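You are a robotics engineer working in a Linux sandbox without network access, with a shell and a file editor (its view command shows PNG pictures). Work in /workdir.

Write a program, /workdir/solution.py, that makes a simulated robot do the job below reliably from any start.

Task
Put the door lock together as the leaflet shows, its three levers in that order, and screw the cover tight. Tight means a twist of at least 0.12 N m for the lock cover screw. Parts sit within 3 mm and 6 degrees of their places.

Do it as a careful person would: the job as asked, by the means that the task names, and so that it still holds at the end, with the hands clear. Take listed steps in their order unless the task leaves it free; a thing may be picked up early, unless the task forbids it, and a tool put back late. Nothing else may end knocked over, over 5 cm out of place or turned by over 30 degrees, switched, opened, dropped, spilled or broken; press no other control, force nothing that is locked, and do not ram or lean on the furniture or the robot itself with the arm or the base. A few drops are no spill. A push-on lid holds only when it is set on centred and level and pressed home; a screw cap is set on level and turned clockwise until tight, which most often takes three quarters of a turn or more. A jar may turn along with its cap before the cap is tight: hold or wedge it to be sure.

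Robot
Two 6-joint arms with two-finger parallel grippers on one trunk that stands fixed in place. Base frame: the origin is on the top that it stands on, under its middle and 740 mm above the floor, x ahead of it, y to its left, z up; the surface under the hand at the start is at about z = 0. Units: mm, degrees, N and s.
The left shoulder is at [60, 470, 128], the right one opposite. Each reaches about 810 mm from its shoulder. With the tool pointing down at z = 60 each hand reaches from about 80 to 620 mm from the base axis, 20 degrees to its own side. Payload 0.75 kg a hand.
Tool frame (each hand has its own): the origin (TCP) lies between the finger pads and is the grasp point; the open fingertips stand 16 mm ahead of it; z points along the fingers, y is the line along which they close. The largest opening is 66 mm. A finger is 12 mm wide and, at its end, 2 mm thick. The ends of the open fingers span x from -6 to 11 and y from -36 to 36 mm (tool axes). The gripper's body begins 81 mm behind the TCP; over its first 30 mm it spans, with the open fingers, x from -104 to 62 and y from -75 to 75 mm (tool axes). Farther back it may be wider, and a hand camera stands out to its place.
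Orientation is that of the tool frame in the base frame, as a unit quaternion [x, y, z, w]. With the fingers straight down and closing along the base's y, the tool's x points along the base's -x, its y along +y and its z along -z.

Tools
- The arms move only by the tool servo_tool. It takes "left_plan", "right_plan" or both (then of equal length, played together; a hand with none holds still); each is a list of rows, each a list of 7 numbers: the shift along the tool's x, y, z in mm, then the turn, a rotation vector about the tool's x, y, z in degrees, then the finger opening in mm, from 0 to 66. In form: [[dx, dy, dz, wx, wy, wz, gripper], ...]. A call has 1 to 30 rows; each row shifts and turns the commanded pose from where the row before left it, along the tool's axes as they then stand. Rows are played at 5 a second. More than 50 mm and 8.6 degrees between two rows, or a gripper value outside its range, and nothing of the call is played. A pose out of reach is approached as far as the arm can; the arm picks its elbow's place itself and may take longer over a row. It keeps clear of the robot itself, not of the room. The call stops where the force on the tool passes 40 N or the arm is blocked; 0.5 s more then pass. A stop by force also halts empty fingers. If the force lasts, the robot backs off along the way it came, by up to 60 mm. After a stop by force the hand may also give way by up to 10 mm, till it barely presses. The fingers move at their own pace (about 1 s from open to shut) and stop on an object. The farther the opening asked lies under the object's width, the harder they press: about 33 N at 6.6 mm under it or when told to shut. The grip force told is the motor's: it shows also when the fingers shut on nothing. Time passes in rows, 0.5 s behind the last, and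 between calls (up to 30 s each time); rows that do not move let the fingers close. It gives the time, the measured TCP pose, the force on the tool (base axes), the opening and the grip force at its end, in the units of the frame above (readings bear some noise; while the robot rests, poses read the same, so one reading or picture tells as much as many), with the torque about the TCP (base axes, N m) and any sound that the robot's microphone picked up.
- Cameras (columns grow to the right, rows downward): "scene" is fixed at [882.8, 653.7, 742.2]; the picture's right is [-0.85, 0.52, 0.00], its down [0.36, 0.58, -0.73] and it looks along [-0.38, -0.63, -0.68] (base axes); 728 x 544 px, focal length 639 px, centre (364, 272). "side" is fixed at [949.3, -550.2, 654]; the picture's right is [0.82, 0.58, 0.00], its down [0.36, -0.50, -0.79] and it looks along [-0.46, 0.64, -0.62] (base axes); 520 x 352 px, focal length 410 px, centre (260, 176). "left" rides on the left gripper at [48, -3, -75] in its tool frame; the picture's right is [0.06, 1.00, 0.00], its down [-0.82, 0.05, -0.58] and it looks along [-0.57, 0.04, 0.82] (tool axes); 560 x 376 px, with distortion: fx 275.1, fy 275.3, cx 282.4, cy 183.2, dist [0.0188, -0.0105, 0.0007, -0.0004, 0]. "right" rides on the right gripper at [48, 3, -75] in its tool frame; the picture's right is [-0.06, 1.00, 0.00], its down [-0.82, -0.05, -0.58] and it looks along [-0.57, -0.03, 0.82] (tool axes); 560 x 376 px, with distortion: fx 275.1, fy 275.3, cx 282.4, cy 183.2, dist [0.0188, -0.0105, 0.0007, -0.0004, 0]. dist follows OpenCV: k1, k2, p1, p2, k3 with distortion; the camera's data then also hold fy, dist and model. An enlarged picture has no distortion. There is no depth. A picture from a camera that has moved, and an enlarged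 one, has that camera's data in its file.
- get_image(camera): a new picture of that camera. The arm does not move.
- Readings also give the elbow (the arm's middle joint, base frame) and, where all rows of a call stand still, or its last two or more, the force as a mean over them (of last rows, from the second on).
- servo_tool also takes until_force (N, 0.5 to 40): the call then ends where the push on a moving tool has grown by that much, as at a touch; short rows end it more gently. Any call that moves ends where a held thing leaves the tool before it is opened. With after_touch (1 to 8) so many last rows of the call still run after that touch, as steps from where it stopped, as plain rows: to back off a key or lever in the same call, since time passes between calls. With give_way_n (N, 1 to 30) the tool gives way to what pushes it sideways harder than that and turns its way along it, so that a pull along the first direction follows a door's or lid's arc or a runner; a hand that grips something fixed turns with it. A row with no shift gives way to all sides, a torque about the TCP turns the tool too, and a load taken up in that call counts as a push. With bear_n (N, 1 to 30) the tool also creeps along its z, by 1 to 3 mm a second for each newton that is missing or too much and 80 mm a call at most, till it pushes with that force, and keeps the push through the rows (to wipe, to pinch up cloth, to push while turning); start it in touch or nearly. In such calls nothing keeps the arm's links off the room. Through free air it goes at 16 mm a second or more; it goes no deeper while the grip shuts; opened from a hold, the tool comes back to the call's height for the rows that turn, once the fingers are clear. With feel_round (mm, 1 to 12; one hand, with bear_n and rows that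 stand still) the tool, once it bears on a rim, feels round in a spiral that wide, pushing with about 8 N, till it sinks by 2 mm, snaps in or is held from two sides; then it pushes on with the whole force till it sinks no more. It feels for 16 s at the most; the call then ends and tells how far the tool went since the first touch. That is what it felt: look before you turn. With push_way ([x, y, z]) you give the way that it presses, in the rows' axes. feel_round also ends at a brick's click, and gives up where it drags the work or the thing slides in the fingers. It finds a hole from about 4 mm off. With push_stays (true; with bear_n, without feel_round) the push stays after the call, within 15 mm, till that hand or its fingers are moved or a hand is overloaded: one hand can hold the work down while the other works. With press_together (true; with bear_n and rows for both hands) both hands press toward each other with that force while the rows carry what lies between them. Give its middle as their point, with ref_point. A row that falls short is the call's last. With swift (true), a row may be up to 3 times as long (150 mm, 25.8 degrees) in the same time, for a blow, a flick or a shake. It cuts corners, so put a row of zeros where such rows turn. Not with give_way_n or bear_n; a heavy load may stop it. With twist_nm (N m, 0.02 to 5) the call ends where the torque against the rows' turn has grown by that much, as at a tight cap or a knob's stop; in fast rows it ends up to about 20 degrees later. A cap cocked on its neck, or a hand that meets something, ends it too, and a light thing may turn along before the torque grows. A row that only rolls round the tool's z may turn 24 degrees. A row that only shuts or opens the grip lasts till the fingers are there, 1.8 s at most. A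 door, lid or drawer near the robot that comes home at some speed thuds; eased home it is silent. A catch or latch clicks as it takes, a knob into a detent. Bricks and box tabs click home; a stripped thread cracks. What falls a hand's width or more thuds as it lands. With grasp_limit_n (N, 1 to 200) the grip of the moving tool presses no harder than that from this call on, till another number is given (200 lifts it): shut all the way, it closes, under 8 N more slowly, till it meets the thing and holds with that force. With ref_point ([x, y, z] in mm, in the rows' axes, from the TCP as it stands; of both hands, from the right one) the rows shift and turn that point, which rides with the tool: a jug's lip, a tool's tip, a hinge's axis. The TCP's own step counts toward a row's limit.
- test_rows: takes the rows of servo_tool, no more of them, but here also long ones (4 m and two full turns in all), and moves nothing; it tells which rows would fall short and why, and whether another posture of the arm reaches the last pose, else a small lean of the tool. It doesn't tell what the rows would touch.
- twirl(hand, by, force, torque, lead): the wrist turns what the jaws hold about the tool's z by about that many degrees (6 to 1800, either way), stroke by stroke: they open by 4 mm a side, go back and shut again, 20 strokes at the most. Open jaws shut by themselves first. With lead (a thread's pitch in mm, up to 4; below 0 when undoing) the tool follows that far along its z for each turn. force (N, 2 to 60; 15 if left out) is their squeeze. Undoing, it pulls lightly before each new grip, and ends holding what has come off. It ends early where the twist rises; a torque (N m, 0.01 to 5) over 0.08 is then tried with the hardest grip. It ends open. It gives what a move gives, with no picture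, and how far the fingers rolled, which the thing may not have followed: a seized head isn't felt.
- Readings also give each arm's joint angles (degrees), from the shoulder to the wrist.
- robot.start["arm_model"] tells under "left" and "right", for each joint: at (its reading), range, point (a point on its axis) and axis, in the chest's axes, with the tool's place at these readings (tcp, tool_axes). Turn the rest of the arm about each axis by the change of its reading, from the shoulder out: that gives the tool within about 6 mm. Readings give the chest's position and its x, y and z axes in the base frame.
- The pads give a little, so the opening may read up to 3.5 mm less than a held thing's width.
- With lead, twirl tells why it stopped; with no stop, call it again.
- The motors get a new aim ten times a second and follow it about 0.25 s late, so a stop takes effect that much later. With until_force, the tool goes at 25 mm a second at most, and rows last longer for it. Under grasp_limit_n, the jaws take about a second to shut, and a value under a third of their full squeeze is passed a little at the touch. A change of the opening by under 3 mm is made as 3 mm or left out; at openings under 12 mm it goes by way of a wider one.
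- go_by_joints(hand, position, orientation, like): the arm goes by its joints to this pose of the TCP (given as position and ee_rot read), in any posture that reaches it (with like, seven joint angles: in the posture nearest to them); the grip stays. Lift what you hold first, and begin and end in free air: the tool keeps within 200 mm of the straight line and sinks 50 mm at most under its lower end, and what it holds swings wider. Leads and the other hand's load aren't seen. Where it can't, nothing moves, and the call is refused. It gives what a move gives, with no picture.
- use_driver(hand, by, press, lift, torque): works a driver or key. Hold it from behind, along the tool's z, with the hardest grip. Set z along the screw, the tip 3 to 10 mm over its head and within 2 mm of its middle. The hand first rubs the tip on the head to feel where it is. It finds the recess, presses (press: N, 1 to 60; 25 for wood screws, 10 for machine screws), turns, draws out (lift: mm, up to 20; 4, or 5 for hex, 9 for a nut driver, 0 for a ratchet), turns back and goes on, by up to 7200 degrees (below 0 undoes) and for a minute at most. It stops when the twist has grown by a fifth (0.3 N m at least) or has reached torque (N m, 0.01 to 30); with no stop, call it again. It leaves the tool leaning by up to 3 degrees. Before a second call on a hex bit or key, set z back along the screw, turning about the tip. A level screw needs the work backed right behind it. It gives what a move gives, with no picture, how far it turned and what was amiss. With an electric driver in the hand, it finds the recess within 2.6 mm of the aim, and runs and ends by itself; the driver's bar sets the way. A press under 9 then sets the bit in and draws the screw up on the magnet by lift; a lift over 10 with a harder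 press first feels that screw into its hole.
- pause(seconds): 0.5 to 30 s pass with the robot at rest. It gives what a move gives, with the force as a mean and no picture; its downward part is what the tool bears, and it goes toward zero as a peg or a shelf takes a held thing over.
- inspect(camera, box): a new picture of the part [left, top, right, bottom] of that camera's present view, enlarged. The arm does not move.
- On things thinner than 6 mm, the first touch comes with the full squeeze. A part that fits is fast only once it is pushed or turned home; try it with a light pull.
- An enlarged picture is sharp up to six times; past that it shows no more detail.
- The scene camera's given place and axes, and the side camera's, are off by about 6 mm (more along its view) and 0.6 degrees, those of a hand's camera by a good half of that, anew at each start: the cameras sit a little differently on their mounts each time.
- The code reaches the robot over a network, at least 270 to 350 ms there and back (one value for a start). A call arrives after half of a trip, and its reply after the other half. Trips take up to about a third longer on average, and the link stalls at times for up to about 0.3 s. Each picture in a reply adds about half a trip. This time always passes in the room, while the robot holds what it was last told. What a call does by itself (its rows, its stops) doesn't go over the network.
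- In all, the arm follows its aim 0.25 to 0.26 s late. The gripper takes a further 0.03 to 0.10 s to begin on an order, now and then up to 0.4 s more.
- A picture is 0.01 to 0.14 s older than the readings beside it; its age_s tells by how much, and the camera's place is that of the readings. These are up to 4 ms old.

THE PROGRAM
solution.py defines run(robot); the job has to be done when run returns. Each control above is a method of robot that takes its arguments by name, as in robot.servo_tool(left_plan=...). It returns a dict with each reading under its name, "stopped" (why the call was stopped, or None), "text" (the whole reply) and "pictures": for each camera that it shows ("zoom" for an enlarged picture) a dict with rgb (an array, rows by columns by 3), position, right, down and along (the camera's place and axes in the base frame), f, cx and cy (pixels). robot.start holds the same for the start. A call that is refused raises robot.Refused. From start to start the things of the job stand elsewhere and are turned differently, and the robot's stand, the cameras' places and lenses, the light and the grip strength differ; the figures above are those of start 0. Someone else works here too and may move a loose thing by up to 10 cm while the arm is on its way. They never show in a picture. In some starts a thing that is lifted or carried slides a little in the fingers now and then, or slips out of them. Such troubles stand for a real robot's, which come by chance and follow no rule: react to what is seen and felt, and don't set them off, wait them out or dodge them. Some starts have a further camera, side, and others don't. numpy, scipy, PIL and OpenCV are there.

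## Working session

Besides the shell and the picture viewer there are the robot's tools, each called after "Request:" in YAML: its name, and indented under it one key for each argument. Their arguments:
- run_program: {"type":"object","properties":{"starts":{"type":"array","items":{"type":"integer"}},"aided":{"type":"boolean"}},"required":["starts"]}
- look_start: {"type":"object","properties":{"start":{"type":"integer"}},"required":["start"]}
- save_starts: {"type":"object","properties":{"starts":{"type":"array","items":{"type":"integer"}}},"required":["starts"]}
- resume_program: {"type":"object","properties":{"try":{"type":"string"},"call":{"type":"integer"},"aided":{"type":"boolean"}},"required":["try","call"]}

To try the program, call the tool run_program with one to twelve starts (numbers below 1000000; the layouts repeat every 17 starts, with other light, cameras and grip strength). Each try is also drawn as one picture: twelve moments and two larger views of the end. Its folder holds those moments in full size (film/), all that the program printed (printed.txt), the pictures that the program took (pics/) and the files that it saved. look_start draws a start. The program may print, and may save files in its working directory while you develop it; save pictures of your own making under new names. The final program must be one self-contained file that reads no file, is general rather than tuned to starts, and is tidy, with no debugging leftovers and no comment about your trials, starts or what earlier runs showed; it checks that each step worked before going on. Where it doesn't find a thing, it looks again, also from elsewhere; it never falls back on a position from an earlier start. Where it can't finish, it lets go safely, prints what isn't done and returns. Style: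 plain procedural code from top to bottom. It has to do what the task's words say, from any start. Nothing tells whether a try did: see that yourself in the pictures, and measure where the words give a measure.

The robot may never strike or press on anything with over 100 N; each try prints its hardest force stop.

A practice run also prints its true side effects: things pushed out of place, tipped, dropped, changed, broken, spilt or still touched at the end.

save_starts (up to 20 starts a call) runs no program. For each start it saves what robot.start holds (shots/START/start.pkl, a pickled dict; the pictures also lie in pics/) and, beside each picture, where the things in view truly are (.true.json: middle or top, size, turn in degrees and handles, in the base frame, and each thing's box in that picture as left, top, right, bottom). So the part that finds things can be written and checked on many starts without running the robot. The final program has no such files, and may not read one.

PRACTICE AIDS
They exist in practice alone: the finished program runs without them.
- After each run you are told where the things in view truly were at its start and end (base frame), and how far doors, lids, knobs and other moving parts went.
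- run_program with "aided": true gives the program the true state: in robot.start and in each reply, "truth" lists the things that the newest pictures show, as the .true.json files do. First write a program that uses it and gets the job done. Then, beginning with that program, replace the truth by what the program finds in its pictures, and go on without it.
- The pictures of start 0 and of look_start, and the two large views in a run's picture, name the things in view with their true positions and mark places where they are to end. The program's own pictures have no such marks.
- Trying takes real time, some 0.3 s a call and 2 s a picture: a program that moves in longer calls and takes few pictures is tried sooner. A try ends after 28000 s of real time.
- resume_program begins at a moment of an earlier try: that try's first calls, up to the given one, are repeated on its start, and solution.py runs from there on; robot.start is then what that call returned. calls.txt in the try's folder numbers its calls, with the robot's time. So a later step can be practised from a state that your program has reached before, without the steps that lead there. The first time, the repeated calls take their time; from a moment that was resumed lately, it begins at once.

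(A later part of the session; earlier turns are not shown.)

```bash
cd /workdir; cat src/70_look.py src/72_find.py src/75_paths.py src/78_locate.py
```

```text
# ---------------------------------------------------------------- looking


def width_of(hand):
    return round(max(now["reading"][hand + "_gripper_width"], 0) * 2) / 2


def lens(camera):
    """The camera's whole view, as believed, without a picture."""
    return dict(now["lenses"][camera], pose=place(camera + " camera"))


def zoom(camera, points, margin=0.0):
    """An enlarged picture that holds these points and margin mm around them."""
    whole, points = lens(camera), np.reshape(points, (-1, 3))
    pixels = project(whole, points).clip(0, whole["size"])
    border = margin * whole["f"] / norm(points.mean(0) - whole["pose"][:3, 3])
    half = np.clip(((np.ptp(pixels, axis=0) + 2 * border) / whole["size"]).max(), 1 / 6, 1) * whole["size"] / 2
    middle = np.clip((pixels.min(0) + pixels.max(0)) / 2, half, whole["size"] - half)
    corners = [int(v) for v in np.r_[middle - half, middle + half].round()]
    view = view_of(now["robot"].inspect(camera=camera, box=corners)["pictures"]["zoom"])
    view["camera"] = camera
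    view["tone"] -= now["cast"][camera]
    return refresh(view)


def refresh(view):
    """Bring the view's pose, and the hands that may cover it, up to what is now believed."""
    view["pose"] = place(view["camera"] + " camera")
    view["blinds"] = [(gripper(width_of(hand)), inv(view["pose"]) @ tip(hand)) for hand in HANDS if hand != view["camera"]]
    if view["camera"] in HANDS:
        view["blinds"] += [(gripper_in_view(width_of(view["camera"])), inv(state[view["camera"] + " camera"]))]
    return view


@functools.cache
def gripper_in_view(width):
    return dict(gripper(width), **{key: gripper(width)[key][:4] for key in ("bodies", "solids", "balls")})


def corners_of(name, T=None):
    return apply(place(name) if T is None else T, MODELS[name]["corners"])


def radius_of(name):
    return norm(MODELS[name]["corners"], axis=1).max()


def things():
    return [name for name in MODELS if name in state]


def neighbours(name, T=None):
    """The other things close enough to hide some of this one, were it at T with all that rides on it."""
    T = place(name) if T is None else T
    poses = {other: T @ state[other] if carrier[other] == name else place(other)
             for other in things() if other not in (name, "leaflet")}
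    return [(MODELS[other], pose) for other, pose in poses.items()
            if norm(pose[:2, 3] - T[:2, 3]) < radius_of(name) + radius_of(other) + 30]


def accept(name, view, T, info):
    """Enter the pose at which a view shows a thing; one that is far from the belief has been moved."""
    camera, eye = view["camera"] + " camera", view["pose"]
    depth = np.r_[T[:3, 3] - eye[:3, 3], 0, 0, 0] * (0.005 + 50 / SIZES[name] ** 3)
    flaws = (np.outer(depth, depth) + inv(stiffness(0.06, max(0.15, 10 / SIZES[name])))) * (400 if name == "leaflet" else 1)
    info, step = np.linalg.solve(np.eye(6) + info @ flaws, info), gap(place(name), T)
    surprise = step @ np.linalg.solve(np.eye(6) + info @ spread_of(name, camera), info @ step)
    if surprise > 30:
        loosen(name, adrift(name, norm(step[:3]) + 0.3, norm(step[3:]) + 0.3))
    learn(lambda s: eye @ inv(place(camera, s)) @ place(name, s), chain(name) + chain(camera), T, info)
    refresh(view)
    return surprise


def match(name, view, T, cov, others):
    """The best fit of a thing whose pose is known to this covariance: support, edge length, pose and information."""
    model, radius = MODELS[name], radius_of(name)
    prior = inv(4 * cov + inv(stiffness(0.5, 0.5)))
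    sight = unit(T[:3, 3] - view["pose"][:3, 3])
    across, turning = np.trace(cov[:3, :3]) - sight @ cov[:3, :3] @ sight, np.sqrt(np.trace(cov[3:, 3:]))
    doubt = 2.5 * np.hypot(np.sqrt(max(across, 0)), np.radians(turning) * radius / 2)
    grain = float(np.clip(radius / 50, 0.35, 1.5))
    starts = [(T, float(np.clip(doubt / 2, grain / 2, 2 * grain)))]
    starts += [(T, grain / 2)] if doubt > 3 * grain else []
    if doubt > 3 * grain:
        middle, stride = apply(T, model["points"].mean(0)), np.degrees(2.5 * grain / radius)
        count = int(min(2.5 * np.sqrt(cov[5, 5]), 24) / stride + 0.5)
        reach = min(doubt, 45)
        poses = [nudged(T, np.r_[0, 0, 0, 0, 0, k * stride]) for k in range(-count, count + 1)]
        flat = flatten(view, middle, 1.3 * radius + reach, grain)
        starts += [(pose, 2 * grain) for _, pose in sweep(flat, name, poses, reach, keep=3)]
    fits = [fit_thing(name, pose, view, prior, spread, others, T) for pose, spread in starts]
    return max(fits, key=lambda item: item[0] + 0.02 * (item is fits[0]))


def observe(name, view, least=0.5, astray=np.zeros(6)):
    """Bring a thing's pose up to date from a view, allowing for it to be astray. Tells whether the view shows it."""
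    cov = spread_of(name, view["camera"] + " camera") + np.diag(np.square(astray))
    share, length, T, info = match(name, view, place(name), cov, neighbours(name))
    if share < least or length < min(120, 9 * SIZES[name]):
        return False
    accept(name, view, T, info)
    return True


def look_at(camera, name, least=0.5, astray=np.zeros(6)):
    margin = 4 + 2.5 * np.sqrt(np.trace(spread_of(name, camera + " camera")[:3, :3]) + astray[0] ** 2)
    return observe(name, zoom(camera, corners_of(name), min(margin, 50)), least, astray)


def adrift(name, mm, degrees):
    """How far a thing may be astray; furniture stays level."""
    return np.repeat([mm, degrees], 3) * ((1, 1, 0, 0, 0, 1) if name in FURNITURE else 1)


def calibrate_fingers(hand):
    """Find where the hand's camera sits relative to its fingertips."""
    camera = hand + " camera"
    for width in (66, 30):
        set_fingers(hand, width, 5)
        model = fingers(width_of(hand))
        view = zoom(hand, apply(tip(hand), [(0, y, -8) for y in (-width / 2, width / 2)]), 19)
        view.update(pose=state[camera], blinds=[])
        grid = itertools.product((-8, -4, 0, 4, 8), (-4, 0, 4), (-4, 4)) if width == 66 else [(0, 0, 0)]
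        fits = [fit(model, shift(*start), view, stiffness(6, 0.5), 2 if width == 66 else 0.7, anchor=np.eye(4))
                for start in grid]
        T, info = max(fits, key=lambda item: support(model, item[0], view, slack=2)[0])
        if support(model, T, view)[0] > 0.4:
            learn(lambda s: view["pose"] @ inv(s[camera]), [camera], T, info)
    set_fingers(hand, 66)


# ---------------------------------------------------------------- finding things

SURE, LIKELY = 0.68, {"leaflet": 0.5, "parts board": 0.36, "tool board": 0.36, "case": 0.45}
HEIGHTS = {"case": 25, "parts board": 9, "tool board": 9, "leaflet": 0}


def lying(name, point, attitude, yaw):
    """A thing in this attitude with its middle over the point."""
    if name in HEIGHTS:
        return shift(*point[:2], 0) @ rz(yaw)
    return shift(*point) @ rz(yaw) @ attitude @ shift(*-MIDDLES[name])


def closed():
    return carrier.get("cover") == "case"


def known_parts(name):
    """The placed models of the things that may be mistaken for this one."""
    return [(MODELS[other], place(other)) for other in things() if other not in FURNITURE[:3] and name not in chain(other)
            and not (closed() and other in PARTS[:8])]


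def riders_of(name, T):
    return [(MODELS[other], T @ state[other]) for other in things() if carrier[other] == name]


def over_case(point):
    return "case" in state and bool((np.abs(apply(inv(place("case")), point)[:2]) < (95, 70)).all())


def spots(name, view, middle, reach):
    """Places within reach of middle that look most like the thing, the best first."""
    if name == "leaflet":
        return [np.array([middle[0], y, 0]) for y in (0, 80, -80, 160, -160)]
    middle, grain = np.r_[middle[:2], HEIGHTS.get(name, 13)], float(np.clip(SIZES[name] / 20, 1.2, 6))
    flat = flatten(view, middle, reach + SIZES[name], grain, known_parts(name))
    poses = [lying(name, middle, ATTITUDES[name][0][0], yaw) for yaw in range(0, 360, 20 if name in SCREWS else 10)]
    found = sweep(flat, name, poses, reach, 40, False)
    points = [(score, shift(*apply(T, MIDDLES[name])[:2], middle[2])) for score, T in found]
    points = [T[:3, 3] for _, T in distinct(points, 10 if SIZES[name] < 16 else 6, 8 + 0.3 * SIZES[name], 1)]
    higher = [on_plane(view, project(view, point), 50 if closed() else 36) for point in points]
    return [high if name not in HEIGHTS and over_case(high) else low for low, high in zip(points, higher)]


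def height_of(name, T):
    """How far a thing at T is above the bench, the furniture or the closed case."""
    grounds = [other for other in FURNITURE[:3] + ["cover"] * closed() if other in state]
    return room(MODELS[name], T, [(MODELS[other], place(other), radius_of(other)) for other in grounds])


def rested(name, T, eye):
    """T slid down the line of sight until the thing rests."""
    ray = unit(apply(T, MIDDLES[name]) - eye)
    T = shift(*ray * (60 - corners_of(name, T)[:, 2].min()) / ray[2]) @ T
    for _ in range(9):
        T = shift(*ray * height_of(name, T)) @ T
    return T


def rated(name, view, T, spread, prior):
    """Fit a thing from T: its score, pose and information."""
    share, length, T, info = fit_thing(name, T, view, prior, spread, neighbours(name, T), T)
    boundless = dict(view, blinds=[], centre=view["centre"] + 5000, size=view["size"] + 10000)
    whole = edge_geometry(MODELS[name], T, boundless, showing(MODELS[name], T, boundless, riders_of(name, T)))[3].sum()
    score = share * (0.4 + 0.6 * painted(name, T, view)) * min(1, 0.3 + length / max(whole, 1))
    if SIZES[name] < 16:
        score -= 0.12 * (over_case(T[:3, 3]) and not closed()) + any(apart(MODELS[name], T, *other, 0) < -2.5 for other in known_parts(name))
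    return score, T, info


def first_spread(name, resting):
    return np.array((25, 25, 0.2, 0.05, 0.05, 8) if name in FURNITURE else (8, 8, 1 if resting else 5, 15, 15, 15))


def search(name, view, point, attitudes):
    """The best fit of a thing near the point, in any of these attitudes and at any turn."""
    size, eye = SIZES[name], view["pose"][:3, 3]
    grain, reach = float(np.clip(size / 36, 0.45, 3.5)), min(8 + 0.35 * size, 45)
    flat = flatten(view, point, 1.15 * size + reach, grain, known_parts(name))
    yaws = np.arange(76, 105, 4) if name == "leaflet" else np.arange(0, 360, max(np.degrees(3 * grain / size), 4))
    poses = [lying(name, point, attitude, yaw) for attitude in attitudes for yaw in yaws]
    loose, firm = (np.diag(1.0 / first_spread(name, resting) ** 2) for resting in (False, True))
    starts = [T if name in HEIGHTS else rested(name, T, eye) for _, T in sweep(flat, name, poses, reach, 14 if name in SCREWS else 6)]
    best = max((rated(name, view, T, 2 * grain, loose) for T in starts), key=lambda item: item[0])
    resting = best if name in HEIGHTS else rated(name, view, rested(name, best[1], eye), grain, firm)
    return resting if resting[0] > best[0] - 0.08 else best


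def find_with(name, camera, middle, reach):
    """Look for a thing around middle with one camera, and enter it if it is there."""
    size, results = SIZES[name], []
    wide = zoom(camera, np.r_[middle[:2], HEIGHTS.get(name, 13)] + fence(reach, reach, 0), size if name == "leaflet" else size / 2)
    points = [point for point in spots(name, wide, middle, reach)
              if not any(norm(point[:2] - other[:2]) < 12 for other in now["mistaken"].get(name, []))]
    for point in points:
        view = wide if name == "leaflet" else zoom(camera, point, 14 + 1.35 * size)
        results.append((*search(name, view, point, ATTITUDES[name][0]), view, point))
        if results[-1][0] > SURE:
            break
    results.sort(key=lambda item: -item[0])
    for *_, view, point in results[:3]:
        if len(ATTITUDES[name]) > 1 and max(item[0] for item in results) < SURE:
            results.append((*search(name, view, point, ATTITUDES[name][1]), view, point))
    score, T, info, view, _ = max(results, key=lambda item: item[0], default=(0,) * 5)
    if score < LIKELY.get(name, 0.55):
        return False
    enter(name, view, T, info)
    return True


def enter(name, view, T, info):
    believe(name, T, first_spread(name, abs(height_of(name, T)) < 1.5))
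    accept(name, view, T, info)


def zones_for(name):
    """The middles of the bench's quarters, the one where the thing is expected first."""
    if name == "leaflet":
        return [np.array([180, 0, 0])]
    side = 0 if name == "case" else 1 if name in ("tool board", "driver", "cover", *SCREWS) else -1
    return [np.array([475, y, 0]) for y in sorted((-270, 0, 300), key=lambda y: abs(y - 280 * side))]


def fixed_cameras():
    return [camera for camera in now["lenses"] if camera not in HANDS]


def find_from_afar(name, zones):
    return any(find_with(name, camera, middle, 190) for middle in zones for camera in fixed_cameras())
# ---------------------------------------------------------------- keeping clear


def load_of(hand):
    return next((name for name in things() if carrier[name] == hand), None)


def surroundings(*left_out):
    """The placed models of everything that does not ride on a hand."""
    return [(MODELS[name], place(name), radius_of(name)) for name in things()
            if name not in left_out and carrier[name] not in HANDS]


def other_hand(hand):
    return HANDS[hand == "left"]


def partner(hand):
    """The other hand as an obstacle."""
    return [(gripper(66), tip(other_hand(hand)), 220)]


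def room(model, T, scene, far=30.0):
    """The gap between a placed model and the bench or anything in the scene."""
    corners = apply(T, model["corners"])
    low, high = corners.min(0), corners.max(0)
    far = min(far, low[2])
    for other, pose, radius in scene:
        if (pose[:3, 3] + radius + max(far, 0) > low).all() and (pose[:3, 3] - radius - max(far, 0) < high).all():
            far = apart(model, T, other, pose, far)
    return far


def arm_room(hand, q):
    """The gap between the arm's links and the leaflet, the one thing tall enough to meet them."""
    if "leaflet" not in state:
        return 100.0
    elbow, wrist, fingertips = links(hand, q)
    knots = [shoulder[hand][:3, 3], elbow[:3, 3], wrist[:3, 3], apply(fingertips, (0, 0, -150))]
    points = apply(inv(place("leaflet")), np.vstack([np.linspace(a, b, 16) for a, b in zip(knots, knots[1:])]))
    edges = MODELS["leaflet"]["points"][::2]
    return np.sqrt(((points[:, None] - edges) ** 2).sum(2).min()) - 40


def strain(hand, T):
    """0 for a pose that the arm holds with ease, rising to 1 at the limits of its reach and joints."""
    q = solve(hand, T) - state[hand][:6]
    margin = np.minimum(q - LIMITS[0], LIMITS[1] - q).min(-1)
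    return np.nan_to_num(np.max([0 * margin, (58 - q[..., 2]) / 32, 1 - margin / 12, (32 - q[..., 4]) / 18], axis=0), nan=9)


def raised(q, degrees):
    return q + np.array([0, -1, 0.2, 0, 0.8, 0]) * degrees


def travel(hand, T, width=None):
    """Go to T by the joints, as high above the things as it takes."""
    goal = readings_for(hand, T)
    scene, load = surroundings() + partner(hand), load_of(hand)
    model = gripper(round(max(width or opening[hand], width_of(hand))))

    def free(q):
        pose = links(hand, q + joint_errors(hand, q))[2]
        least = room(model, pose, scene)
        return room(MODELS[load], pose @ state[load], scene, least) if load else least

    needed, best = min(free(joints[hand]) - 1, free(goal) - 1, 20), None
    for lift in (0, 4, 8, 14, 22, 32):
        knots = [joints[hand], raised(joints[hand], lift), raised(goal, lift), goal] if lift else [joints[hand], goal]
        path = [q for a, b in zip(knots, knots[1:]) for q in joint_path(hand, a, b)]
        least = min(map(free, path))
        if best is None or least > best[0]:
            best = least, path
        if least >= needed:
            break
    play(hand, best[1], width)


def park(hand):
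    now["witnesses"].discard(hand)
    T = shift(330, 560 * np.sign(shoulder[hand][1, 3]), 200) @ DOWN
    if not near(tip(hand), T, 30, 15):
        travel(hand, T)


def make_way_for(hand):
    park(other_hand(hand))


def nearer_hand(point):
    return min(HANDS, key=lambda hand: norm(point[:2] - shoulder[hand][:2, 3]))


def facing_pose(hand, point, lean, roll, veer=0.0):
    """The hand at the point, leaning outward from its shoulder and rolled about its own axis."""
    return shift(*point) @ rz(heading(point - shoulder[hand][:3, 3]) + veer) @ ry(-lean) @ rz(roll) @ DOWN


def lookout(hand, point, distance, lean=0):
    """A free pose from which the hand's camera sees the point between the open fingers, from about that far and that lean."""
    scene, choices = surroundings(), []
    for farther, leant, (roll, veer) in itertools.product((0, 30, 70, 120), range(0, 50, 8),
                                                          ((0, 0), (-40, 0), (40, 0), (180, 0), (0, -25), (0, 25))):
        sight = apply(shift(*state[hand + " camera"][:3, 3]) @ ry(-20), (0, 0, distance + farther))
        T = facing_pose(hand, point, leant, roll, veer) @ shift(*-sight)
        cost = strain(hand, T)
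        if cost < 0.8:
            choices.append((cost + abs(leant - lean) / 30 + farther / 40 + (abs(roll) + abs(veer)) / 60, T))
    for _, T in sorted(choices, key=lambda item: item[0]):
        if (room(gripper(66), T, scene) >= 24 and room(gripper(66), T, partner(hand), 60) >= 60
                and arm_room(hand, readings_for(hand, T)) > 5):
            return T
    raise Trouble("the %s hand finds no place to look from" % hand)


def call_witness(hand, point):
    """Have the other hand's camera watch from the side what this hand does at the point."""
    other = other_hand(hand)
    if other not in now["witnesses"]:
        with contextlib.suppress(Trouble):
            travel(other, lookout(other, point, 320, 40), 66)
            now["witnesses"].add(other)
# ---------------------------------------------------------------- looking until a thing is found


def look_over(point, distance=230):
    """Bring the nearer hand's camera over a point."""
    hand = nearer_hand(point)
    make_way_for(hand)
    travel(hand, lookout(hand, point, distance), None if load_of(hand) else 66)
    return hand


def find_in_seat(name, camera, point):
    """Whether a thing that was lost near its seat is in it."""
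    base = BASES.get(name)
    if base not in state or norm((place(base) @ SEATS[name])[:2, 3] - point[:2]) > 40:
        return False
    look_at(camera, base, 0.42, adrift(base, 4, 2))
    for sunk in (0, 2.4, 4.8) if name in SCREWS else (0,):
        believe(name, shift(0, 0, -sunk) @ SEATS[name], (1, 1, 1, 3, 3, 3), on=base)
        if look_at(camera, name, 0.45 if name == "driver" else 0.6) and all(np.less(seat_error(name), SLACK[name])):
            return True
    forget(name)
    return False


def find_from_close_by(name, point, reach):
    try:
        hand = look_over(np.r_[point[:2], 15], 330 if name in FURNITURE else 230)
    except Trouble:
        return False
    return find_in_seat(name, hand, point) or find_with(name, hand, point, reach)


def comb(name, zones):
    return any(find_from_close_by(name, zone + (x, y, 0), 110) for zone in zones for x in (-70, 80) for y in (-85, 85))


def locate(name):
    """Find a thing that is unknown or was missed: around its last place, then all over the bench, from afar and from close by."""
    if name in state and name not in now["missed"]:
        return
    last, zones = now["missed"].pop(name, None), zones_for(name)
    if name not in FURNITURE:
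        forget(name)
    if last is not None:
        if find_from_close_by(name, last, 125):
            return
        now["mistaken"].setdefault(name, []).append(last)
    for hand in HANDS:
        park(hand)
    if not find_from_afar(name, zones if last is None else [last] + zones) and not comb(name, zones):
        now["missed"][name], now["mistaken"][name] = zones[0] if last is None else last, []
        raise Trouble("the %s is nowhere to be seen" % name)


def survey():
    """Calibrate the hands' cameras and learn where everything lies; what stays hidden is sought again when its turn comes."""
    for hand in HANDS:
        park(hand)
        calibrate_fingers(hand)
    for name in FURNITURE:
        if name not in state:
            find_from_afar(name, zones_for(name))
    locate("tool board")
    believe("driver", SEATS["driver"], (1, 1, 1, 3, 3, 3), on="tool board")
    loose = ["cover", *LEVERS[::-1], "dead bolt", "latch", "follower", "spring", *SCREWS]
    for name in loose:
        if name not in state:
            find_from_afar(name, zones_for(name)[:1])
    for name in ("tool board", "case", "parts board"):
        locate(name)
        look_at(look_over(place(name)[:3, 3] + 20 * UP), name, 0.36)
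    for name in loose:
        if name in SCREWS and name in state and not look_at(look_over(place(name)[:3, 3]), name, 0.55, adrift(name, 3, 10)):
            forget(name)
        if name not in state:
            comb(name, zones_for(name)[:1])
    return True
```

```bash
cd /workdir; cat src/80_grips.py src/82_pick.py src/83_regrasp.py src/84_seat.py src/86_case.py
```

```text
# ---------------------------------------------------------------- ways to hold a thing, and its seat in the case


def pinches(points, spins, width, depths, leans=range(-50, 51, 10), cost=0.0):
    """Rows of (pose of the fingertips on the thing, its width there, cost); a deep grip is better than a shallow one."""
    return [(shift(*point) @ spin @ ry(lean) @ rz(flip) @ DOWN @ shift(0, 0, depth), width, cost + (max(depths) - depth) / 6)
            for point, spin, lean, flip, depth in itertools.product(points, spins, leans, (0, 180), depths)]


def around(axis, step=15):
    return [axis(a) for a in range(0, 360, step)]


ROUND = range(-180, 180, 10)
GRIPS = {
    "latch": pinches(dots((-12, -4, 6), 0, 4.6), around(rx, 180), 8.1, (-0.5, 1, 2.5), ROUND)
    + pinches(dots((-12, -4, 6), 0, 4.6), [rx(90), rx(-90)], 9.3, (0.5, 2)),
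    "follower": pinches([(0, 0, 12)], around(rz), 16.1, (0, 2, 4))
    + pinches([(0, 0, 7.8)], [rz(90)], 32, (1.5, 3), ROUND, 1.0) + pinches([(0, 0, 3)], [rx(180)], 14.1, (1.5,), cost=0.5),
    "spring": pinches([(0, 0, 0)], around(rx, 10), 9.8, (1, 2.2)),
    "dead bolt": pinches(dots((-36, -33), 0, 9), [rx(0)], 21.8, (0, 1.5)) + pinches([(-52, 0, 7)], [rx(0)], 21.8, (0, 3), cost=0.8)
    + pinches([(-38, 0, 6.2)], around(rx, 180), 21.8, (0, 3), ROUND, 0.6) + pinches([(-38, 0, 6.2)], [rx(90), rx(-90)], 12.5, (0, 4)),
    **dict.fromkeys(LEVERS, pinches(dots((-10, -2), 0, 1.5), around(rx, 180), 20.2, (0, 1, 2.5), ROUND)
                    + pinches([(5, 0, 1.5)], [rx(90), rx(-90)], 3, (0, 3))),
    "cover": pinches([(2, 2, 9)], around(rz), 22.2, (0, 2, 4)),
    **dict.fromkeys(SCREWS, pinches([(0, 0, 11.8)], around(rz, 10), 9, (0.7, 1.7, 2.7), range(0, 121, 8))
                    + pinches([(0, 0, 4.3)], around(rz, 10), 4.7, (1.3,), (64, 76, 88, 100, 125, 140, 155), 0.5)
                    + pinches([(0, 0, 7)], [T @ rx(-76) for T in around(rz, 10)], 15, (2.4,), (-15, 0, 15), 1.0)),
    "driver": [(T @ shift(TIP[0, 3], 0, 0), *rest) for T, *rest in pinches([(0, 0, 72)], around(rz, 180), 32.2, (8,), [0])]
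    + pinches([(0, 0, 72)], around(rz), 33.3, (4,), range(20, 91, 10), 1.0),
    "case": pinches(dots((-58, -30, 0, 30, 58), (-45.5, 45.5), 40), [rz(0)], 3, (4, 7), range(-40, 41, 10))
    + pinches(dots(71.5, (-30, 0, 30), 40), [rz(90)], 3, (4, 7), range(-40, 41, 10))}
GRIPS = {name: tuple(map(np.array, zip(*rows))) for name, rows in GRIPS.items()}

FROM_BEHIND = np.where(np.arange(len(GRIPS["driver"][0])) < 4, 0, np.inf)

PARTS = ["latch", "follower", "spring", "dead bolt", *LEVERS, "cover", *SCREWS]
SEATS = {"latch": shift(-32, 27, FLOOR + 0.7), "follower": shift(2, 2, FLOOR) @ rz(46), "spring": shift(37.2, 27.1, FLOOR + 4.9),
         "dead bolt": shift(-26, -26, FLOOR), **{name: shift(-5, -26, FLOOR + 3 + 3 * k) for k, name in enumerate(LEVERS)},
         "cover": shift(0, 0, WALL + 0.2), **{name: shift(x, y, 41) for name, (x, y) in zip(SCREWS, SCREW_HOLES)},
         "driver": shift(60, 75, 9.5) @ rz(90)}
BASES = {**dict.fromkeys(PARTS, "case"), "driver": "tool board"}
ALIKE = {"follower": around(rz, 180), "spring": [a @ b for a in around(rz, 180) for b in around(rx, 10)],
         **dict.fromkeys(SCREWS + ["driver"], around(rz, 10))}
# How high above its seat a part may be let go, and by how much it may be rolled on its way in.
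DROPS = {"spring": (2.5, 3.5, 4.5), "dead bolt": (0, 1.5, 3, 4.5), **dict(zip(LEVERS, ((5, 6.5, 8), (2, 3.5, 5), (0, 1, 2.5))))}
ROLLS = {"latch": (0, -4, 4), "dead bolt": (0, -4, 4), **dict.fromkeys(LEVERS, (0, -5, 5))}


def slant(T):
    """The cost of a hand that leans, above all sideways or with its camera low."""
    lean, side = np.degrees(np.arccos((-T[..., 2, 2]).clip(-1, 1))), np.degrees(np.arcsin(np.abs(T[..., 2, 1]).clip(0, 1)))
    return np.where(lean < 58, (lean / 40) ** 3 + np.minimum((side / 7) ** 2, side / 12) + T[..., 2, 0].clip(None, 0) ** 2, np.inf)


def relief(points):
    """The height of what stands on the bench around these points, the case and the leaflet apart."""
    heights = np.zeros((400, 250), np.uint8)
    bodies = [apply(place(name), body) for name in things() if not set(chain(name)) & {"case", "leaflet", *HANDS}
              for body in MODELS[name]["bodies"]]
    for body in sorted(bodies, key=lambda body: body[:, 2].max()):
        cv2.fillConvexPoly(heights, cv2.convexHull((body[:, :2] / 4 + (0, 200)).round().astype(np.int32)), body[:, 2].max())
    cells = np.nan_to_num(points[..., :2] / 4 + (0, 200)).round().astype(int).clip(0, (249, 399))
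    return cv2.dilate(heights, np.ones((7, 7)))[cells[..., 1], cells[..., 0]]


def body_room(T):
    """The gap between the corners of the gripper's body and the bench, the leaflet or the things that stand about."""
    points = np.vstack([BODY, fence(83, 75, -97) - (25, 0, 0)]) @ np.swapaxes(T[..., :3, :3], -1, -2) + T[..., None, :3, 3]
    gaps = points[..., 2] - (relief(points) - 10.0).clip(0)
    if "leaflet" in state:
        gaps = np.minimum(gaps, -depth_in(MODELS["leaflet"]["solids"], apply(inv(place("leaflet")), points)))
    return gaps.min(-1)


def effort(hand, T):
    """The cost of holding the hand at T, or at each pose of a stack."""
    hard = strain(hand, T)
    return np.where((hard < 0.85) & (body_room(T) > 12), 4 * hard ** 2, np.inf) + slant(T)


def seatings(name):
    """The poses, in its base's frame, in which a thing may be brought to its seat."""
    return np.array([SEATS[name] @ rx(roll) @ alike for roll in ROLLS.get(name, [0]) for alike in ALIKE.get(name, [np.eye(4)])])


def around_seat(name):
    """A thing's base with the parts that go in before it, in the base's frame."""
    before = PARTS[:PARTS.index(name)] if name in PARTS else []
    return [(MODELS[other], SEATS.get(other, np.eye(4)), radius_of(other)) for other in [BASES[name]] + before]


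def drop_for(name, seating, grip, width):
    """How high above its seat a part in this grip is best let go, and the cost of the fingers' want of room there."""
    scene, choices = around_seat(name), []
    for drop in DROPS.get(name, [0]):
        free = room(gripper(round(width + 1.5)), shift(0, 0, drop) @ seating @ grip, scene, 2.5)
        choices.append((tightness(free) + drop / 8, drop))
        if free >= 2.5:
            break
    return min(choices)


def tightness(free):
    return np.inf if free < 0.1 else (2.5 - min(free, 2.5)) ** 2 / 4


@functools.cache
def seatable(name):
    """Rows of (grip, pose of the fingertips in the base's frame, cost) that bring a thing to its seat."""
    poses, widths, _ = GRIPS[name]
    known, out = {}, []
    for seating in seatings(name):
        tips = seating @ poses
        for k in np.flatnonzero((tips[:, 2, 2] < -0.55) & (np.abs(tips[:, 2, 1]) < 0.088)):
            key = tuple(tips[k].round(1).flat)
            if key not in known:
                cost, drop = drop_for(name, seating, poses[k], widths[k]) if fits_between(name, k) else (np.inf, 0)
                known[key] = shift(0, 0, drop) @ tips[k], cost
            if known[key][1] < np.inf:
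                out.append((k, *known[key]))
    return tuple(map(np.array, zip(*out)))


@functools.cache
def fits_between(name, k):
    """Whether the fingers touch the thing only where they are meant to."""
    poses, widths, _ = GRIPS[name]
    return name == "spring" or apart(fingers(widths[k] + 1), poses[k], MODELS[name], np.eye(4), 1) > 0
# ---------------------------------------------------------------- picking up and putting down


def backed(T, mm):
    """T moved up by mm, square to the line along which the fingers close."""
    return shift(*unit(UP - T[2, 1] * T[:3, 1]) * mm) @ T


def grip_room(name, T, k, scene):
    """The cost of the fingers' want of room in taking grip k on a thing at T, and the opening to come with."""
    pose, width, choices = T @ GRIPS[name][0][k], GRIPS[name][1][k], []
    free = room(gripper(round(width)), pose, scene, 2.5) if fits_between(name, k) else 0
    for spare, cost in ((15, 0), (9, 0.4), (5, 1.5)) if free > 0.1 else ():
        model, least = gripper(round(width + spare)), free
        for mm in (0, 6, 15, 35):
            least = room(model, backed(pose, mm), scene + [(MODELS[name], T, radius_of(name))], least)
        choices.append((tightness(least) + cost, round(width + spare)))
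        if least >= free - 0.2:
            break
    return min(choices, default=(np.inf, 66))


def best_grip(hand, name, T, later):
    """The cost, number and opening of the best grip on a thing at T; later is what each grip costs afterwards."""
    poses, _, extra = GRIPS[name]
    costs, scene, best = extra + later + effort(hand, T @ poses), surroundings(name), (np.inf, 0, 66)
    for k in np.argsort(costs):
        if costs[k] >= best[0]:
            break
        cost, width = grip_room(name, T, k, scene)
        if costs[k] + cost < best[0] and arm_room(hand, readings_for(hand, T @ poses[k])) > 0:
            best = costs[k] + cost, k, width
    return best


def seat_costs(hand, name):
    """What it costs to bring a part to its seat, for each grip."""
    k, tips, costs = seatable(name)
    out = np.full(len(GRIPS[name][0]), np.inf)
    np.minimum.at(out, k, costs + effort(hand, place(BASES[name]) @ tips))
    return out


def insist(camera, name, least, astray=np.zeros(6)):
    if not look_at(camera, name, least, astray):
        now["missed"][name] = place(name)[:3, 3]
        raise Trouble("the %s is not where it was" % name)


def reach_for(hand, name, k, width):
    """Bring the open fingers to grip k, looking at the thing on the way down."""
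    def pose():
        return place(name) @ GRIPS[name][0][k]
    planned = pose()
    travel(hand, backed(planned, 45), 66)
    insist(hand, name, 0.5, adrift(name, 3, 4))
    if not near(planned, pose(), 30, 12):
        raise Trouble("the %s lies otherwise than it seemed" % name)
    glide(hand, backed(pose(), 16), 15, width=width)
    settle(hand, backed(pose(), 14), 2.5, 4, 2)
    insist(hand, name, 0.42, adrift(name, 1.5, 2))
    glide(hand, backed(pose(), 2), 6)
    settle(hand, pose(), 1.2, 0.7, 1.2, 12)


def grasp(hand, name, k):
    """Shut the fingers on the thing."""
    width = set_fingers(hand, 0, 3)
    if not -4.5 < width - GRIPS[name][1][k] < 2.5:
        loosen(name, adrift(name, 3, 8))
        raise Trouble("the fingers did not get hold of the %s" % name)


def pick(hand, name, k, width):
    reach_for(hand, name, k, width)
    grasp(hand, name, k)
    axis = place(name)[:3, 2]
    way = 55 * axis if name == "driver" and axis[2] > 0.9 else 35 * UP
    hand_over(name, hand)
    loosen(name, (0.8, 1.2, 0.8, 2, 2, 3))
    glide(hand, shift(*way) @ tip(hand), 8, free=False)
    check_load(hand, name)


def check_load(hand, name):
    """See how the thing now lies in the fingers."""
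    loosen(name, (0.3, 0.1, 0.3, 0.3, 1, 0.3))
    if width_of(hand) < 0.5 or not any(look_at(hand, name, 0.38, adrift(name, *astray)) for astray in ((2, 4), (6, 14))):
        raise Trouble("the %s is not in the fingers as it should be" % name)


def let_go(hand, width, onto=None):
    """Open the fingers without a jerk and draw them up."""
    relax(hand)
    load = load_of(hand)
    if load:
        hand_over(load, onto)
        loosen(load, (0.8, 0.8, 1.5, 2, 2, 2))
    set_fingers(hand, min(width, 66), 3)
    start = tip(hand)
    play(hand, [readings_for(hand, backed(start, mm)) for mm in (4, 8, 13, 20, 30, 42)], free=False)
# ---------------------------------------------------------------- putting a thing down to take it anew

YAWS = np.array(around(rz))
# Pairs of an attitude in which a thing may be let go on the bench, and the one in which it then comes to rest.
TOPPLES = [(rx(roll), rx(0)) for roll in (0, -20, 20, -40, 40, -55, 55)] + [(ry(pitch), rx(0)) for pitch in (-20, 20, -68, 68)]
RESTS = {
    "follower": TOPPLES[:3] + [(rx(side * roll), rx(side * 90)) for side in (-1, 1) for roll in (90, 105)],
    "spring": [(T, T) for T in around(rx, 10)], "cover": TOPPLES[:1],
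    "driver": [(rx(98) @ T, rx(98) @ T) for T in around(rz)],
    **dict.fromkeys(["latch", "dead bolt", *LEVERS], TOPPLES),
    **dict.fromkeys(SCREWS, [(rx(tilt) @ T, rx(76) @ T) for T in around(rz, 10) for tilt in (56, 76, 110)])}
TOLL = 3.0


def gaps_on_bench(points, names):
    """How far these points, given as complex numbers, are from the footprints of the named things."""
    free = np.ones((700, 500), np.uint8)
    for name in names:
        cv2.fillConvexPoly(free, cv2.convexHull((corners_of(name)[:, :2] / 2 + (0, 350)).round().astype(np.int32)), 0)
    gaps = 2 * cv2.distanceTransform(free, cv2.DIST_L2, 5)
    return gaps[(points.imag / 2 + 350).round().astype(int).clip(0, 699), (points.real / 2).round().astype(int).clip(0, 499)]


def free_spot(hand, name):
    """A bare place on the bench or a board, near the thing, where the hand can lean in any direction."""
    points = (np.arange(280, 571, 10)[:, None] + 1j * np.arange(-500, 501, 10)).ravel()
    others = [other for other in things() if other != name and carrier[other] not in HANDS]
    tall = [other for other in others if corners_of(other)[:, 2].max() > 40]
    costs = ((SIZES[name] + 30 - gaps_on_bench(points, others)).clip(0) * 8 + (150 - gaps_on_bench(points, tall)).clip(0)
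             + np.abs(np.abs(points - complex(*shoulder[hand][:2, 3])) - 360) + 0.2 * np.abs(points - complex(*place(name)[:2, 3])))
    return shift(points[costs.argmin()].real, points[costs.argmin()].imag, 0)


def on_bench(name, attitude):
    T = attitude @ shift(*-MIDDLES[name])
    return shift(0, 0, -corners_of(name, T)[:, 2].min()) @ T


def spot_costs(hand, name, spot, attitude, grips, widths):
    """The cost, by yaw and grip, of holding a thing on the spot; and by grip, how high it has to be for the fingers' sake."""
    tips = on_bench(name, attitude) @ grips
    drops = (0.8 - tips[:, 2, 3] + 5 * np.abs(tips[:, 2, 0]) + (widths / 2 + 5) * np.abs(tips[:, 2, 1])).clip(0)
    costs, good = np.full((len(YAWS), len(grips)), np.inf), (slant(tips) < 7) & (drops < 7)
    costs[:, good] = effort(hand, spot @ YAWS[:, None] @ tips[good])
    return costs, drops


def put_costs(hand, name, spot, later, grips, widths):
    """The cost, by way of resting, yaw and grip, of putting a thing down and taking it again; and the drops."""
    poses, spans, extra = GRIPS[name]
    useful, rows = np.isfinite(later), []
    for attitude, rest in RESTS[name]:
        costs, drops = spot_costs(hand, name, spot, attitude, grips, widths)
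        if np.isfinite(costs).any():
            again, lifts = spot_costs(hand, name, spot, rest, poses[useful], spans[useful])
            costs += (again + (extra + later)[useful] + np.where(lifts > 0, np.inf, 0)).min(1, initial=np.inf)[:, None]
        rows.append((costs + TOLL + drops / 3 + norm(gap(attitude, rest)) / 40, drops))
    return tuple(map(np.array, zip(*rows)))


def detour_costs(hand, name, spot, later):
    """What each grip costs afterwards, if the thing may be put down once more on its way."""
    return np.minimum(later, put_costs(hand, name, spot, later, *GRIPS[name][:2])[0].min((0, 1)))


def put_plan(hand, name, spot, later):
    """The cost and pose of the best way to put down a thing as it lies in the fingers."""
    grip, scene = inv(state[name]), surroundings(name)
    costs, drops = (table[..., 0] for table in put_costs(hand, name, spot, later, grip[None], np.array([width_of(hand)])))
    for way, yaw in zip(*np.unravel_index(np.argsort(costs, axis=None)[:40], costs.shape)):
        T = shift(0, 0, drops[way] + 0.5) @ spot @ YAWS[yaw] @ on_bench(name, RESTS[name][way][0])
        if costs[way, yaw] < np.inf and room(gripper(width_of(hand) + 6), shift(0, 0, 4) @ T @ grip, scene) > 3:
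            return costs[way, yaw], T
    return np.inf, None


def put_down(hand, name, T):
    """Set the held thing on the bench at T, and see where it comes to rest."""
    goal = T @ inv(state[name])
    travel(hand, shift(0, 0, 25) @ goal)
    glide(hand, shift(0, 0, 3) @ goal, 8)
    settle(hand, goal, 5, 1, 3, free=False)
    let_go(hand, width_of(hand) + 8)
    now["missed"][name] = place(name)[:3, 3]
# ---------------------------------------------------------------- bringing a thing to its seat

# The height above its seat at which a thing first meets its base, and how far off its seat it may be left.
ENTRIES = {"latch": 15, "follower": 4.6, "spring": 12.3, "dead bolt": 22, **dict(zip(LEVERS, (19, 16, 13))), "cover": 6.2,
           **dict.fromkeys(SCREWS, 5.2), "driver": 36}
SLACK = {"latch": (1.8, 3), "follower": (1.5, 4), "spring": (2.4, 5), "dead bolt": (1.6, 3), **dict.fromkeys(LEVERS, (1.6, 3.5)),
         "cover": (1.3, 1.2), **dict.fromkeys(SCREWS, (1.6, 9)), "driver": (8, 14)}


def seat_plan(hand, name, options):
    """The cost, pose and drop of the best of these ways to seat a thing as it lies in the fingers."""
    grip = inv(state[name])
    costs, choices = effort(hand, place(BASES[name]) @ options @ grip), []
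    for i in np.argsort(costs)[:4]:
        cost, drop = drop_for(name, options[i], grip, width_of(hand) + 1)
        choices.append((costs[i] + cost, options[i], drop))
    return min(choices, key=lambda item: item[0])


def look_at_seat(hand, name):
    """See the held thing and the base under it in the same light."""
    base = BASES[name]
    check_load(hand, name)
    loosen(base, adrift(base, 0.2, 0.1))
    seat = corners_of(name, place(base) @ SEATS[name])
    view = zoom(hand, np.vstack([seat, corners_of("case")[8:16]]), 10) if base == "case" else zoom(hand, seat, 40)
    seen = [observe(other, view, 0.42, adrift(other, 1, 1)) for other in [base] + ["cover"] * (name in SCREWS)]
    if not any(seen):
        now["missed"][base] = place(base)[:3, 3]
        raise Trouble("the %s is not where it was" % base)
    if name in SCREWS:
        look_from_afar(name, "cover")


def look_from_afar(*names):
    """See these things together with each camera that stands off."""
    for camera in fixed_cameras() + list(now["witnesses"]):
        view = zoom(camera, np.vstack([corners_of(name) for name in names]), 8)
        for name in names[::-1]:
            observe(name, view, 0.55 if name in SCREWS else 0.48)


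def sink(hand, goal, drop):
    """Lower the thing in short steps, bearing lightly and steering where it catches."""
    push, caught = np.zeros(3), 0
    while caught < 7:
        left = tip(hand)[2, 3] - goal(drop)[2, 3]
        if left < 0.7:
            break
        play(hand, [readings_for(hand, shift(*push) @ goal(drop + max(left - 3.5, -0.3)))], free=False)
        miss = gap(tip(hand), goal(drop))
        if left + miss[2] > 0.8:
            push, caught = push / 2, 0
        else:
            push, caught = (push + np.r_[0.7 * miss[:2], -1.2]).clip(-4, 4), caught + 1


def insert(hand, name, seating, drop):
    def goal(height):
        return place(BASES[name]) @ shift(0, 0, height) @ seating @ inv(state[name])
    travel(hand, goal(ENTRIES[name] + 16))
    if name in SCREWS:
        call_witness(hand, place(name)[:3, 3] - 20 * UP)
    look_at_seat(hand, name)
    for _ in range(5):
        glide(hand, goal(ENTRIES[name] + 5), 6, free=False)
        look_at_seat(hand, name)
        settle(hand, goal(ENTRIES[name] + 2.5), 0.7, 1.5, 0.6, 10)
        sink(hand, goal, drop)
        look_at_seat(hand, name)
        if gap(goal(drop), tip(hand))[2] < 1.5:
            break
    else:
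        raise Trouble("the %s does not go down into its seat" % name)
    if name in ("latch", "spring", "dead bolt"):
        settle(hand, goal(drop + 0.3), 0.8, 1.5, 2, 6, free=False)
    let_go(hand, width_of(hand) + 5, BASES[name])


def seat_error(name):
    """How far a thing is from its seat, in mm and degrees; round things may be spun."""
    T, seat = inv(place(BASES[name])) @ place(name), SEATS[name]
    if name in SCREWS + ["driver"]:
        return norm((T - seat)[:3, 3].clip((-np.inf, -np.inf, 0))), angle(T[:3, 2], UP)
    if name == "spring":
        return norm((T - seat)[:3, 3]), 90 - abs(90 - angle(T[:3, 0], seat[:3, 0]))
    return norm((T - seat)[:3, 3]), min(norm(gap(T, seat @ alike)[3:]) for alike in ALIKE.get(name, [np.eye(4)]))


def seated(name):
    return name in state and name not in now["missed"] and all(np.less(seat_error(name), SLACK[name]))


def review(hand, name):
    """Look, with open fingers, at how a thing has come to rest on its base."""
    set_fingers(hand, 66, 4)
    look_at(hand, BASES[name], 0.42, adrift(BASES[name], 1, 1))
    insist(hand, name, 0.42, adrift(name, 2, 5))
    if not seated(name) or name in SCREWS:
        look_from_afar(name, BASES[name])
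# ---------------------------------------------------------------- bringing the case within a hand's reach


def span_costs(hand, cells, tips, costs):
    """For each (x, y, yaw) of the case, the least cost of having the hand at any of these poses in the case's frame."""
    wrists = (tips @ inv(TIP) @ shift(0, 0, -WRIST))[:, :3, 3]
    order = np.argsort(costs)
    order = order[np.unique((wrists[order] / 18).round(), axis=0, return_index=True)[1]]
    toward = (complex(*shoulder[hand][:2, 3]) - cells[:, 0] - 1j * cells[:, 1]) * np.exp(-1j * np.radians(cells[:, 2]))
    spans = distance.cdist(np.column_stack([toward.real, toward.imag, np.full(len(cells), shoulder[hand][2, 3])]), wrists[order])
    return (costs[order] + np.interp(spans, (550, 570, 583, 592, 598, 700), (0, 0.3, 1, 2.2, 8, 60))).min(1)


def work_costs(hand, names, cells):
    """For each (x, y, yaw) of the case, the cost of fitting these parts with this hand."""
    total = np.zeros(len(cells))
    for name in names:
        k, tips, costs = seatable(name)
        poses, _, extra = GRIPS[name]
        picks = np.minimum(effort(hand, place(name) @ poses), 3) if name in state else 0 * extra
        total += span_costs(hand, cells, tips, costs + extra[k] + picks[k] + slant(tips))
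        if name in SCREWS:
            total += 2 * span_costs(hand, cells, (SEATS[name] @ shift(0, 0, 14) @ GRIPS["driver"][0])[:1], np.zeros(1))
    return total


def bench_room(cells):
    """For each (x, y, yaw) of the case, its gap to the other things on the bench."""
    ends = np.array([95 + 70j, -95 + 70j, -95 - 70j, 95 - 70j])
    outline = np.linspace(ends, np.roll(ends, 1), 14, endpoint=False).ravel()
    points = cells[:, :1] + 1j * cells[:, 1:2] + outline * np.exp(1j * np.radians(cells[:, 2:]))
    return gaps_on_bench(points, [name for name in things() if not set(chain(name)) & {"case", *HANDS}]).min(1)


def case_route(hand, names):
    """Poses that take the case, clear of the other things, to where the hand can fit these parts best."""
    T = place("case")
    steps = np.arange(-18, 19)
    grid = np.stack(np.meshgrid(T[0, 3] + 10 * steps, T[1, 3] + 12 * steps, heading(T[:3, 0]) + 6 * steps, indexing="ij"), -1)
    here = (18, 18, 18)
    gaps = bench_room(grid.reshape(-1, 3)).reshape(grid.shape[:3])
    allowed = (gaps >= min(4, gaps[here])) & (grid[..., 0] <= max(T[0, 3], 520))
    toll = np.where(allowed, 0.01 * (12 - gaps).clip(0), np.inf)
    moves = np.stack(np.meshgrid(*[(-1, 0, 1)] * 3, indexing="ij"), -1)
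    fares = norm(moves * (0.04, 0.05, 0.12), axis=-1)
    costs = np.full(gaps.shape, np.inf)
    costs[here] = 0
    for _ in range(36):
        costs = np.minimum(costs, ndimage.grey_erosion(costs, structure=-fares, mode="nearest") + toll)
    reached = np.isfinite(costs)
    totals = costs + 0.8 * (costs > 0)
    totals[reached] += work_costs(hand, names, grid[reached]) + 0.03 * (12 - gaps[reached]).clip(0)
    route = [np.unravel_index(totals.argmin(), totals.shape)]
    while route[-1] != here:
        nearby = [tuple(cell) for cell in (route[-1] + moves.reshape(-1, 3)).clip(0, 36)]
        route.append(min((costs[cell] + fare, cell) for cell, fare in zip(nearby, fares.flat) if cell != route[-1])[1])
    return [shift(*grid[cell][:2], 0) @ rz(grid[cell][2]) for cell in route[-2::-1]]


def slide_case(step, pivot):
    """Take it that the case went along with this step of a point on it."""
    state["case"] = shift(*pivot[:2] + step[:2], 0) @ rz(step[5]) @ shift(*-pivot[:2], 0) @ state["case"]
    slip = np.r_[np.radians(np.cross(UP, state["case"][:3, 3] - pivot)), UP] * (2 + 0.3 * abs(step[5]) + 0.1 * norm(step[:3]))
    loosen("case", np.outer(slip, slip) + np.diag([2.0, 2.0, 0, 0, 0, 0]))


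def case_grip(hand, handle, route):
    """The cost, number and opening of the best grip for leading the case along the route."""
    T = place("case")
    grips = inv(T) @ place(handle) @ GRIPS[handle][0]
    step = gap(T, route[min(5, len(route) - 1)])
    spin, arms = 65 * np.radians(step[5]), grips[:, :3, 3] @ T[:3, :3].T
    twist = np.abs(65 * spin - np.cross(arms, step[:3])[:, 2]) / np.hypot(norm(step[:2]), spin)
    efforts = np.array([effort(hand, pose @ grips) for pose in route[:14]])
    return best_grip(hand, handle, place(handle), 2 * efforts.clip(0, 6).mean(0) + efforts[:4].max(0) / 4 + twist / 20)


def drag_case(hand, handle, k, width, route):
    """Lead the case along as much of the route as one grip allows."""
    reach_for(hand, handle, k, width)
    grasp(hand, handle, k)
    grip, unloaded, stuck = inv(place("case")) @ place(handle) @ GRIPS[handle][0][k], bias[hand], 0
    try:
        while route and stuck < 4:
            T, start = place("case"), tip(hand)
            left = np.array([norm(gap(T, pose) * (1, 1, 0, 0, 0, 1.5)) for pose in route])
            route = route[left.argmin():]
            stuck = 0 if left.argmin() else stuck + 1
            if len(route) == 1 and left.min() < 6:
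                break
            ahead = route[min(2, len(route) - 1)]
            goal = ahead @ inv(T) @ start
            goal = frame((rz(gap(start, goal)[5] + heading(start[:2, 1]) - heading((T @ grip)[:2, 1])) @ T @ grip)[:3, :3],
                         np.r_[goal[:2, 3], (T @ grip)[2, 3]])
            if effort(hand, goal) == np.inf or room(gripper(width_of(hand)), goal, surroundings(*PARTS, "case")) < 3:
                break
            doubt[hand] = 3 * SCATTER ** 2
            glide(hand, goal, 8)
            slide_case(gap(start, tip(hand)), start[:3, 3])
            if not any(look_at(camera, "case", 0.45) for camera in fixed_cameras() + [hand]):
                break
    finally:
        bias[hand] = unloaded
        let_go(hand, width)
        loosen("case", (1.5, 1.5, 0, 0, 0, 1.5))
    insist(hand, "case", 0.42, adrift("case", 3, 3))


def bring_case(hand, names):
    """Move the case, by a wall or by the cover's boss, until the hand can fit these things with ease."""
    handle = "cover" if seated("cover") else "case"
    for _ in range(6):
        route = case_route(hand, names)
        if not route:
            return
        grips = {mover: case_grip(mover, handle, route) for mover in HANDS}
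        mover = min(HANDS, key=lambda mover: grips[mover][0] + 2 * (mover != hand))
        if grips[mover][0] == np.inf:
            return
        make_way_for(mover)
        drag_case(mover, handle, *grips[mover][1:], route)
```

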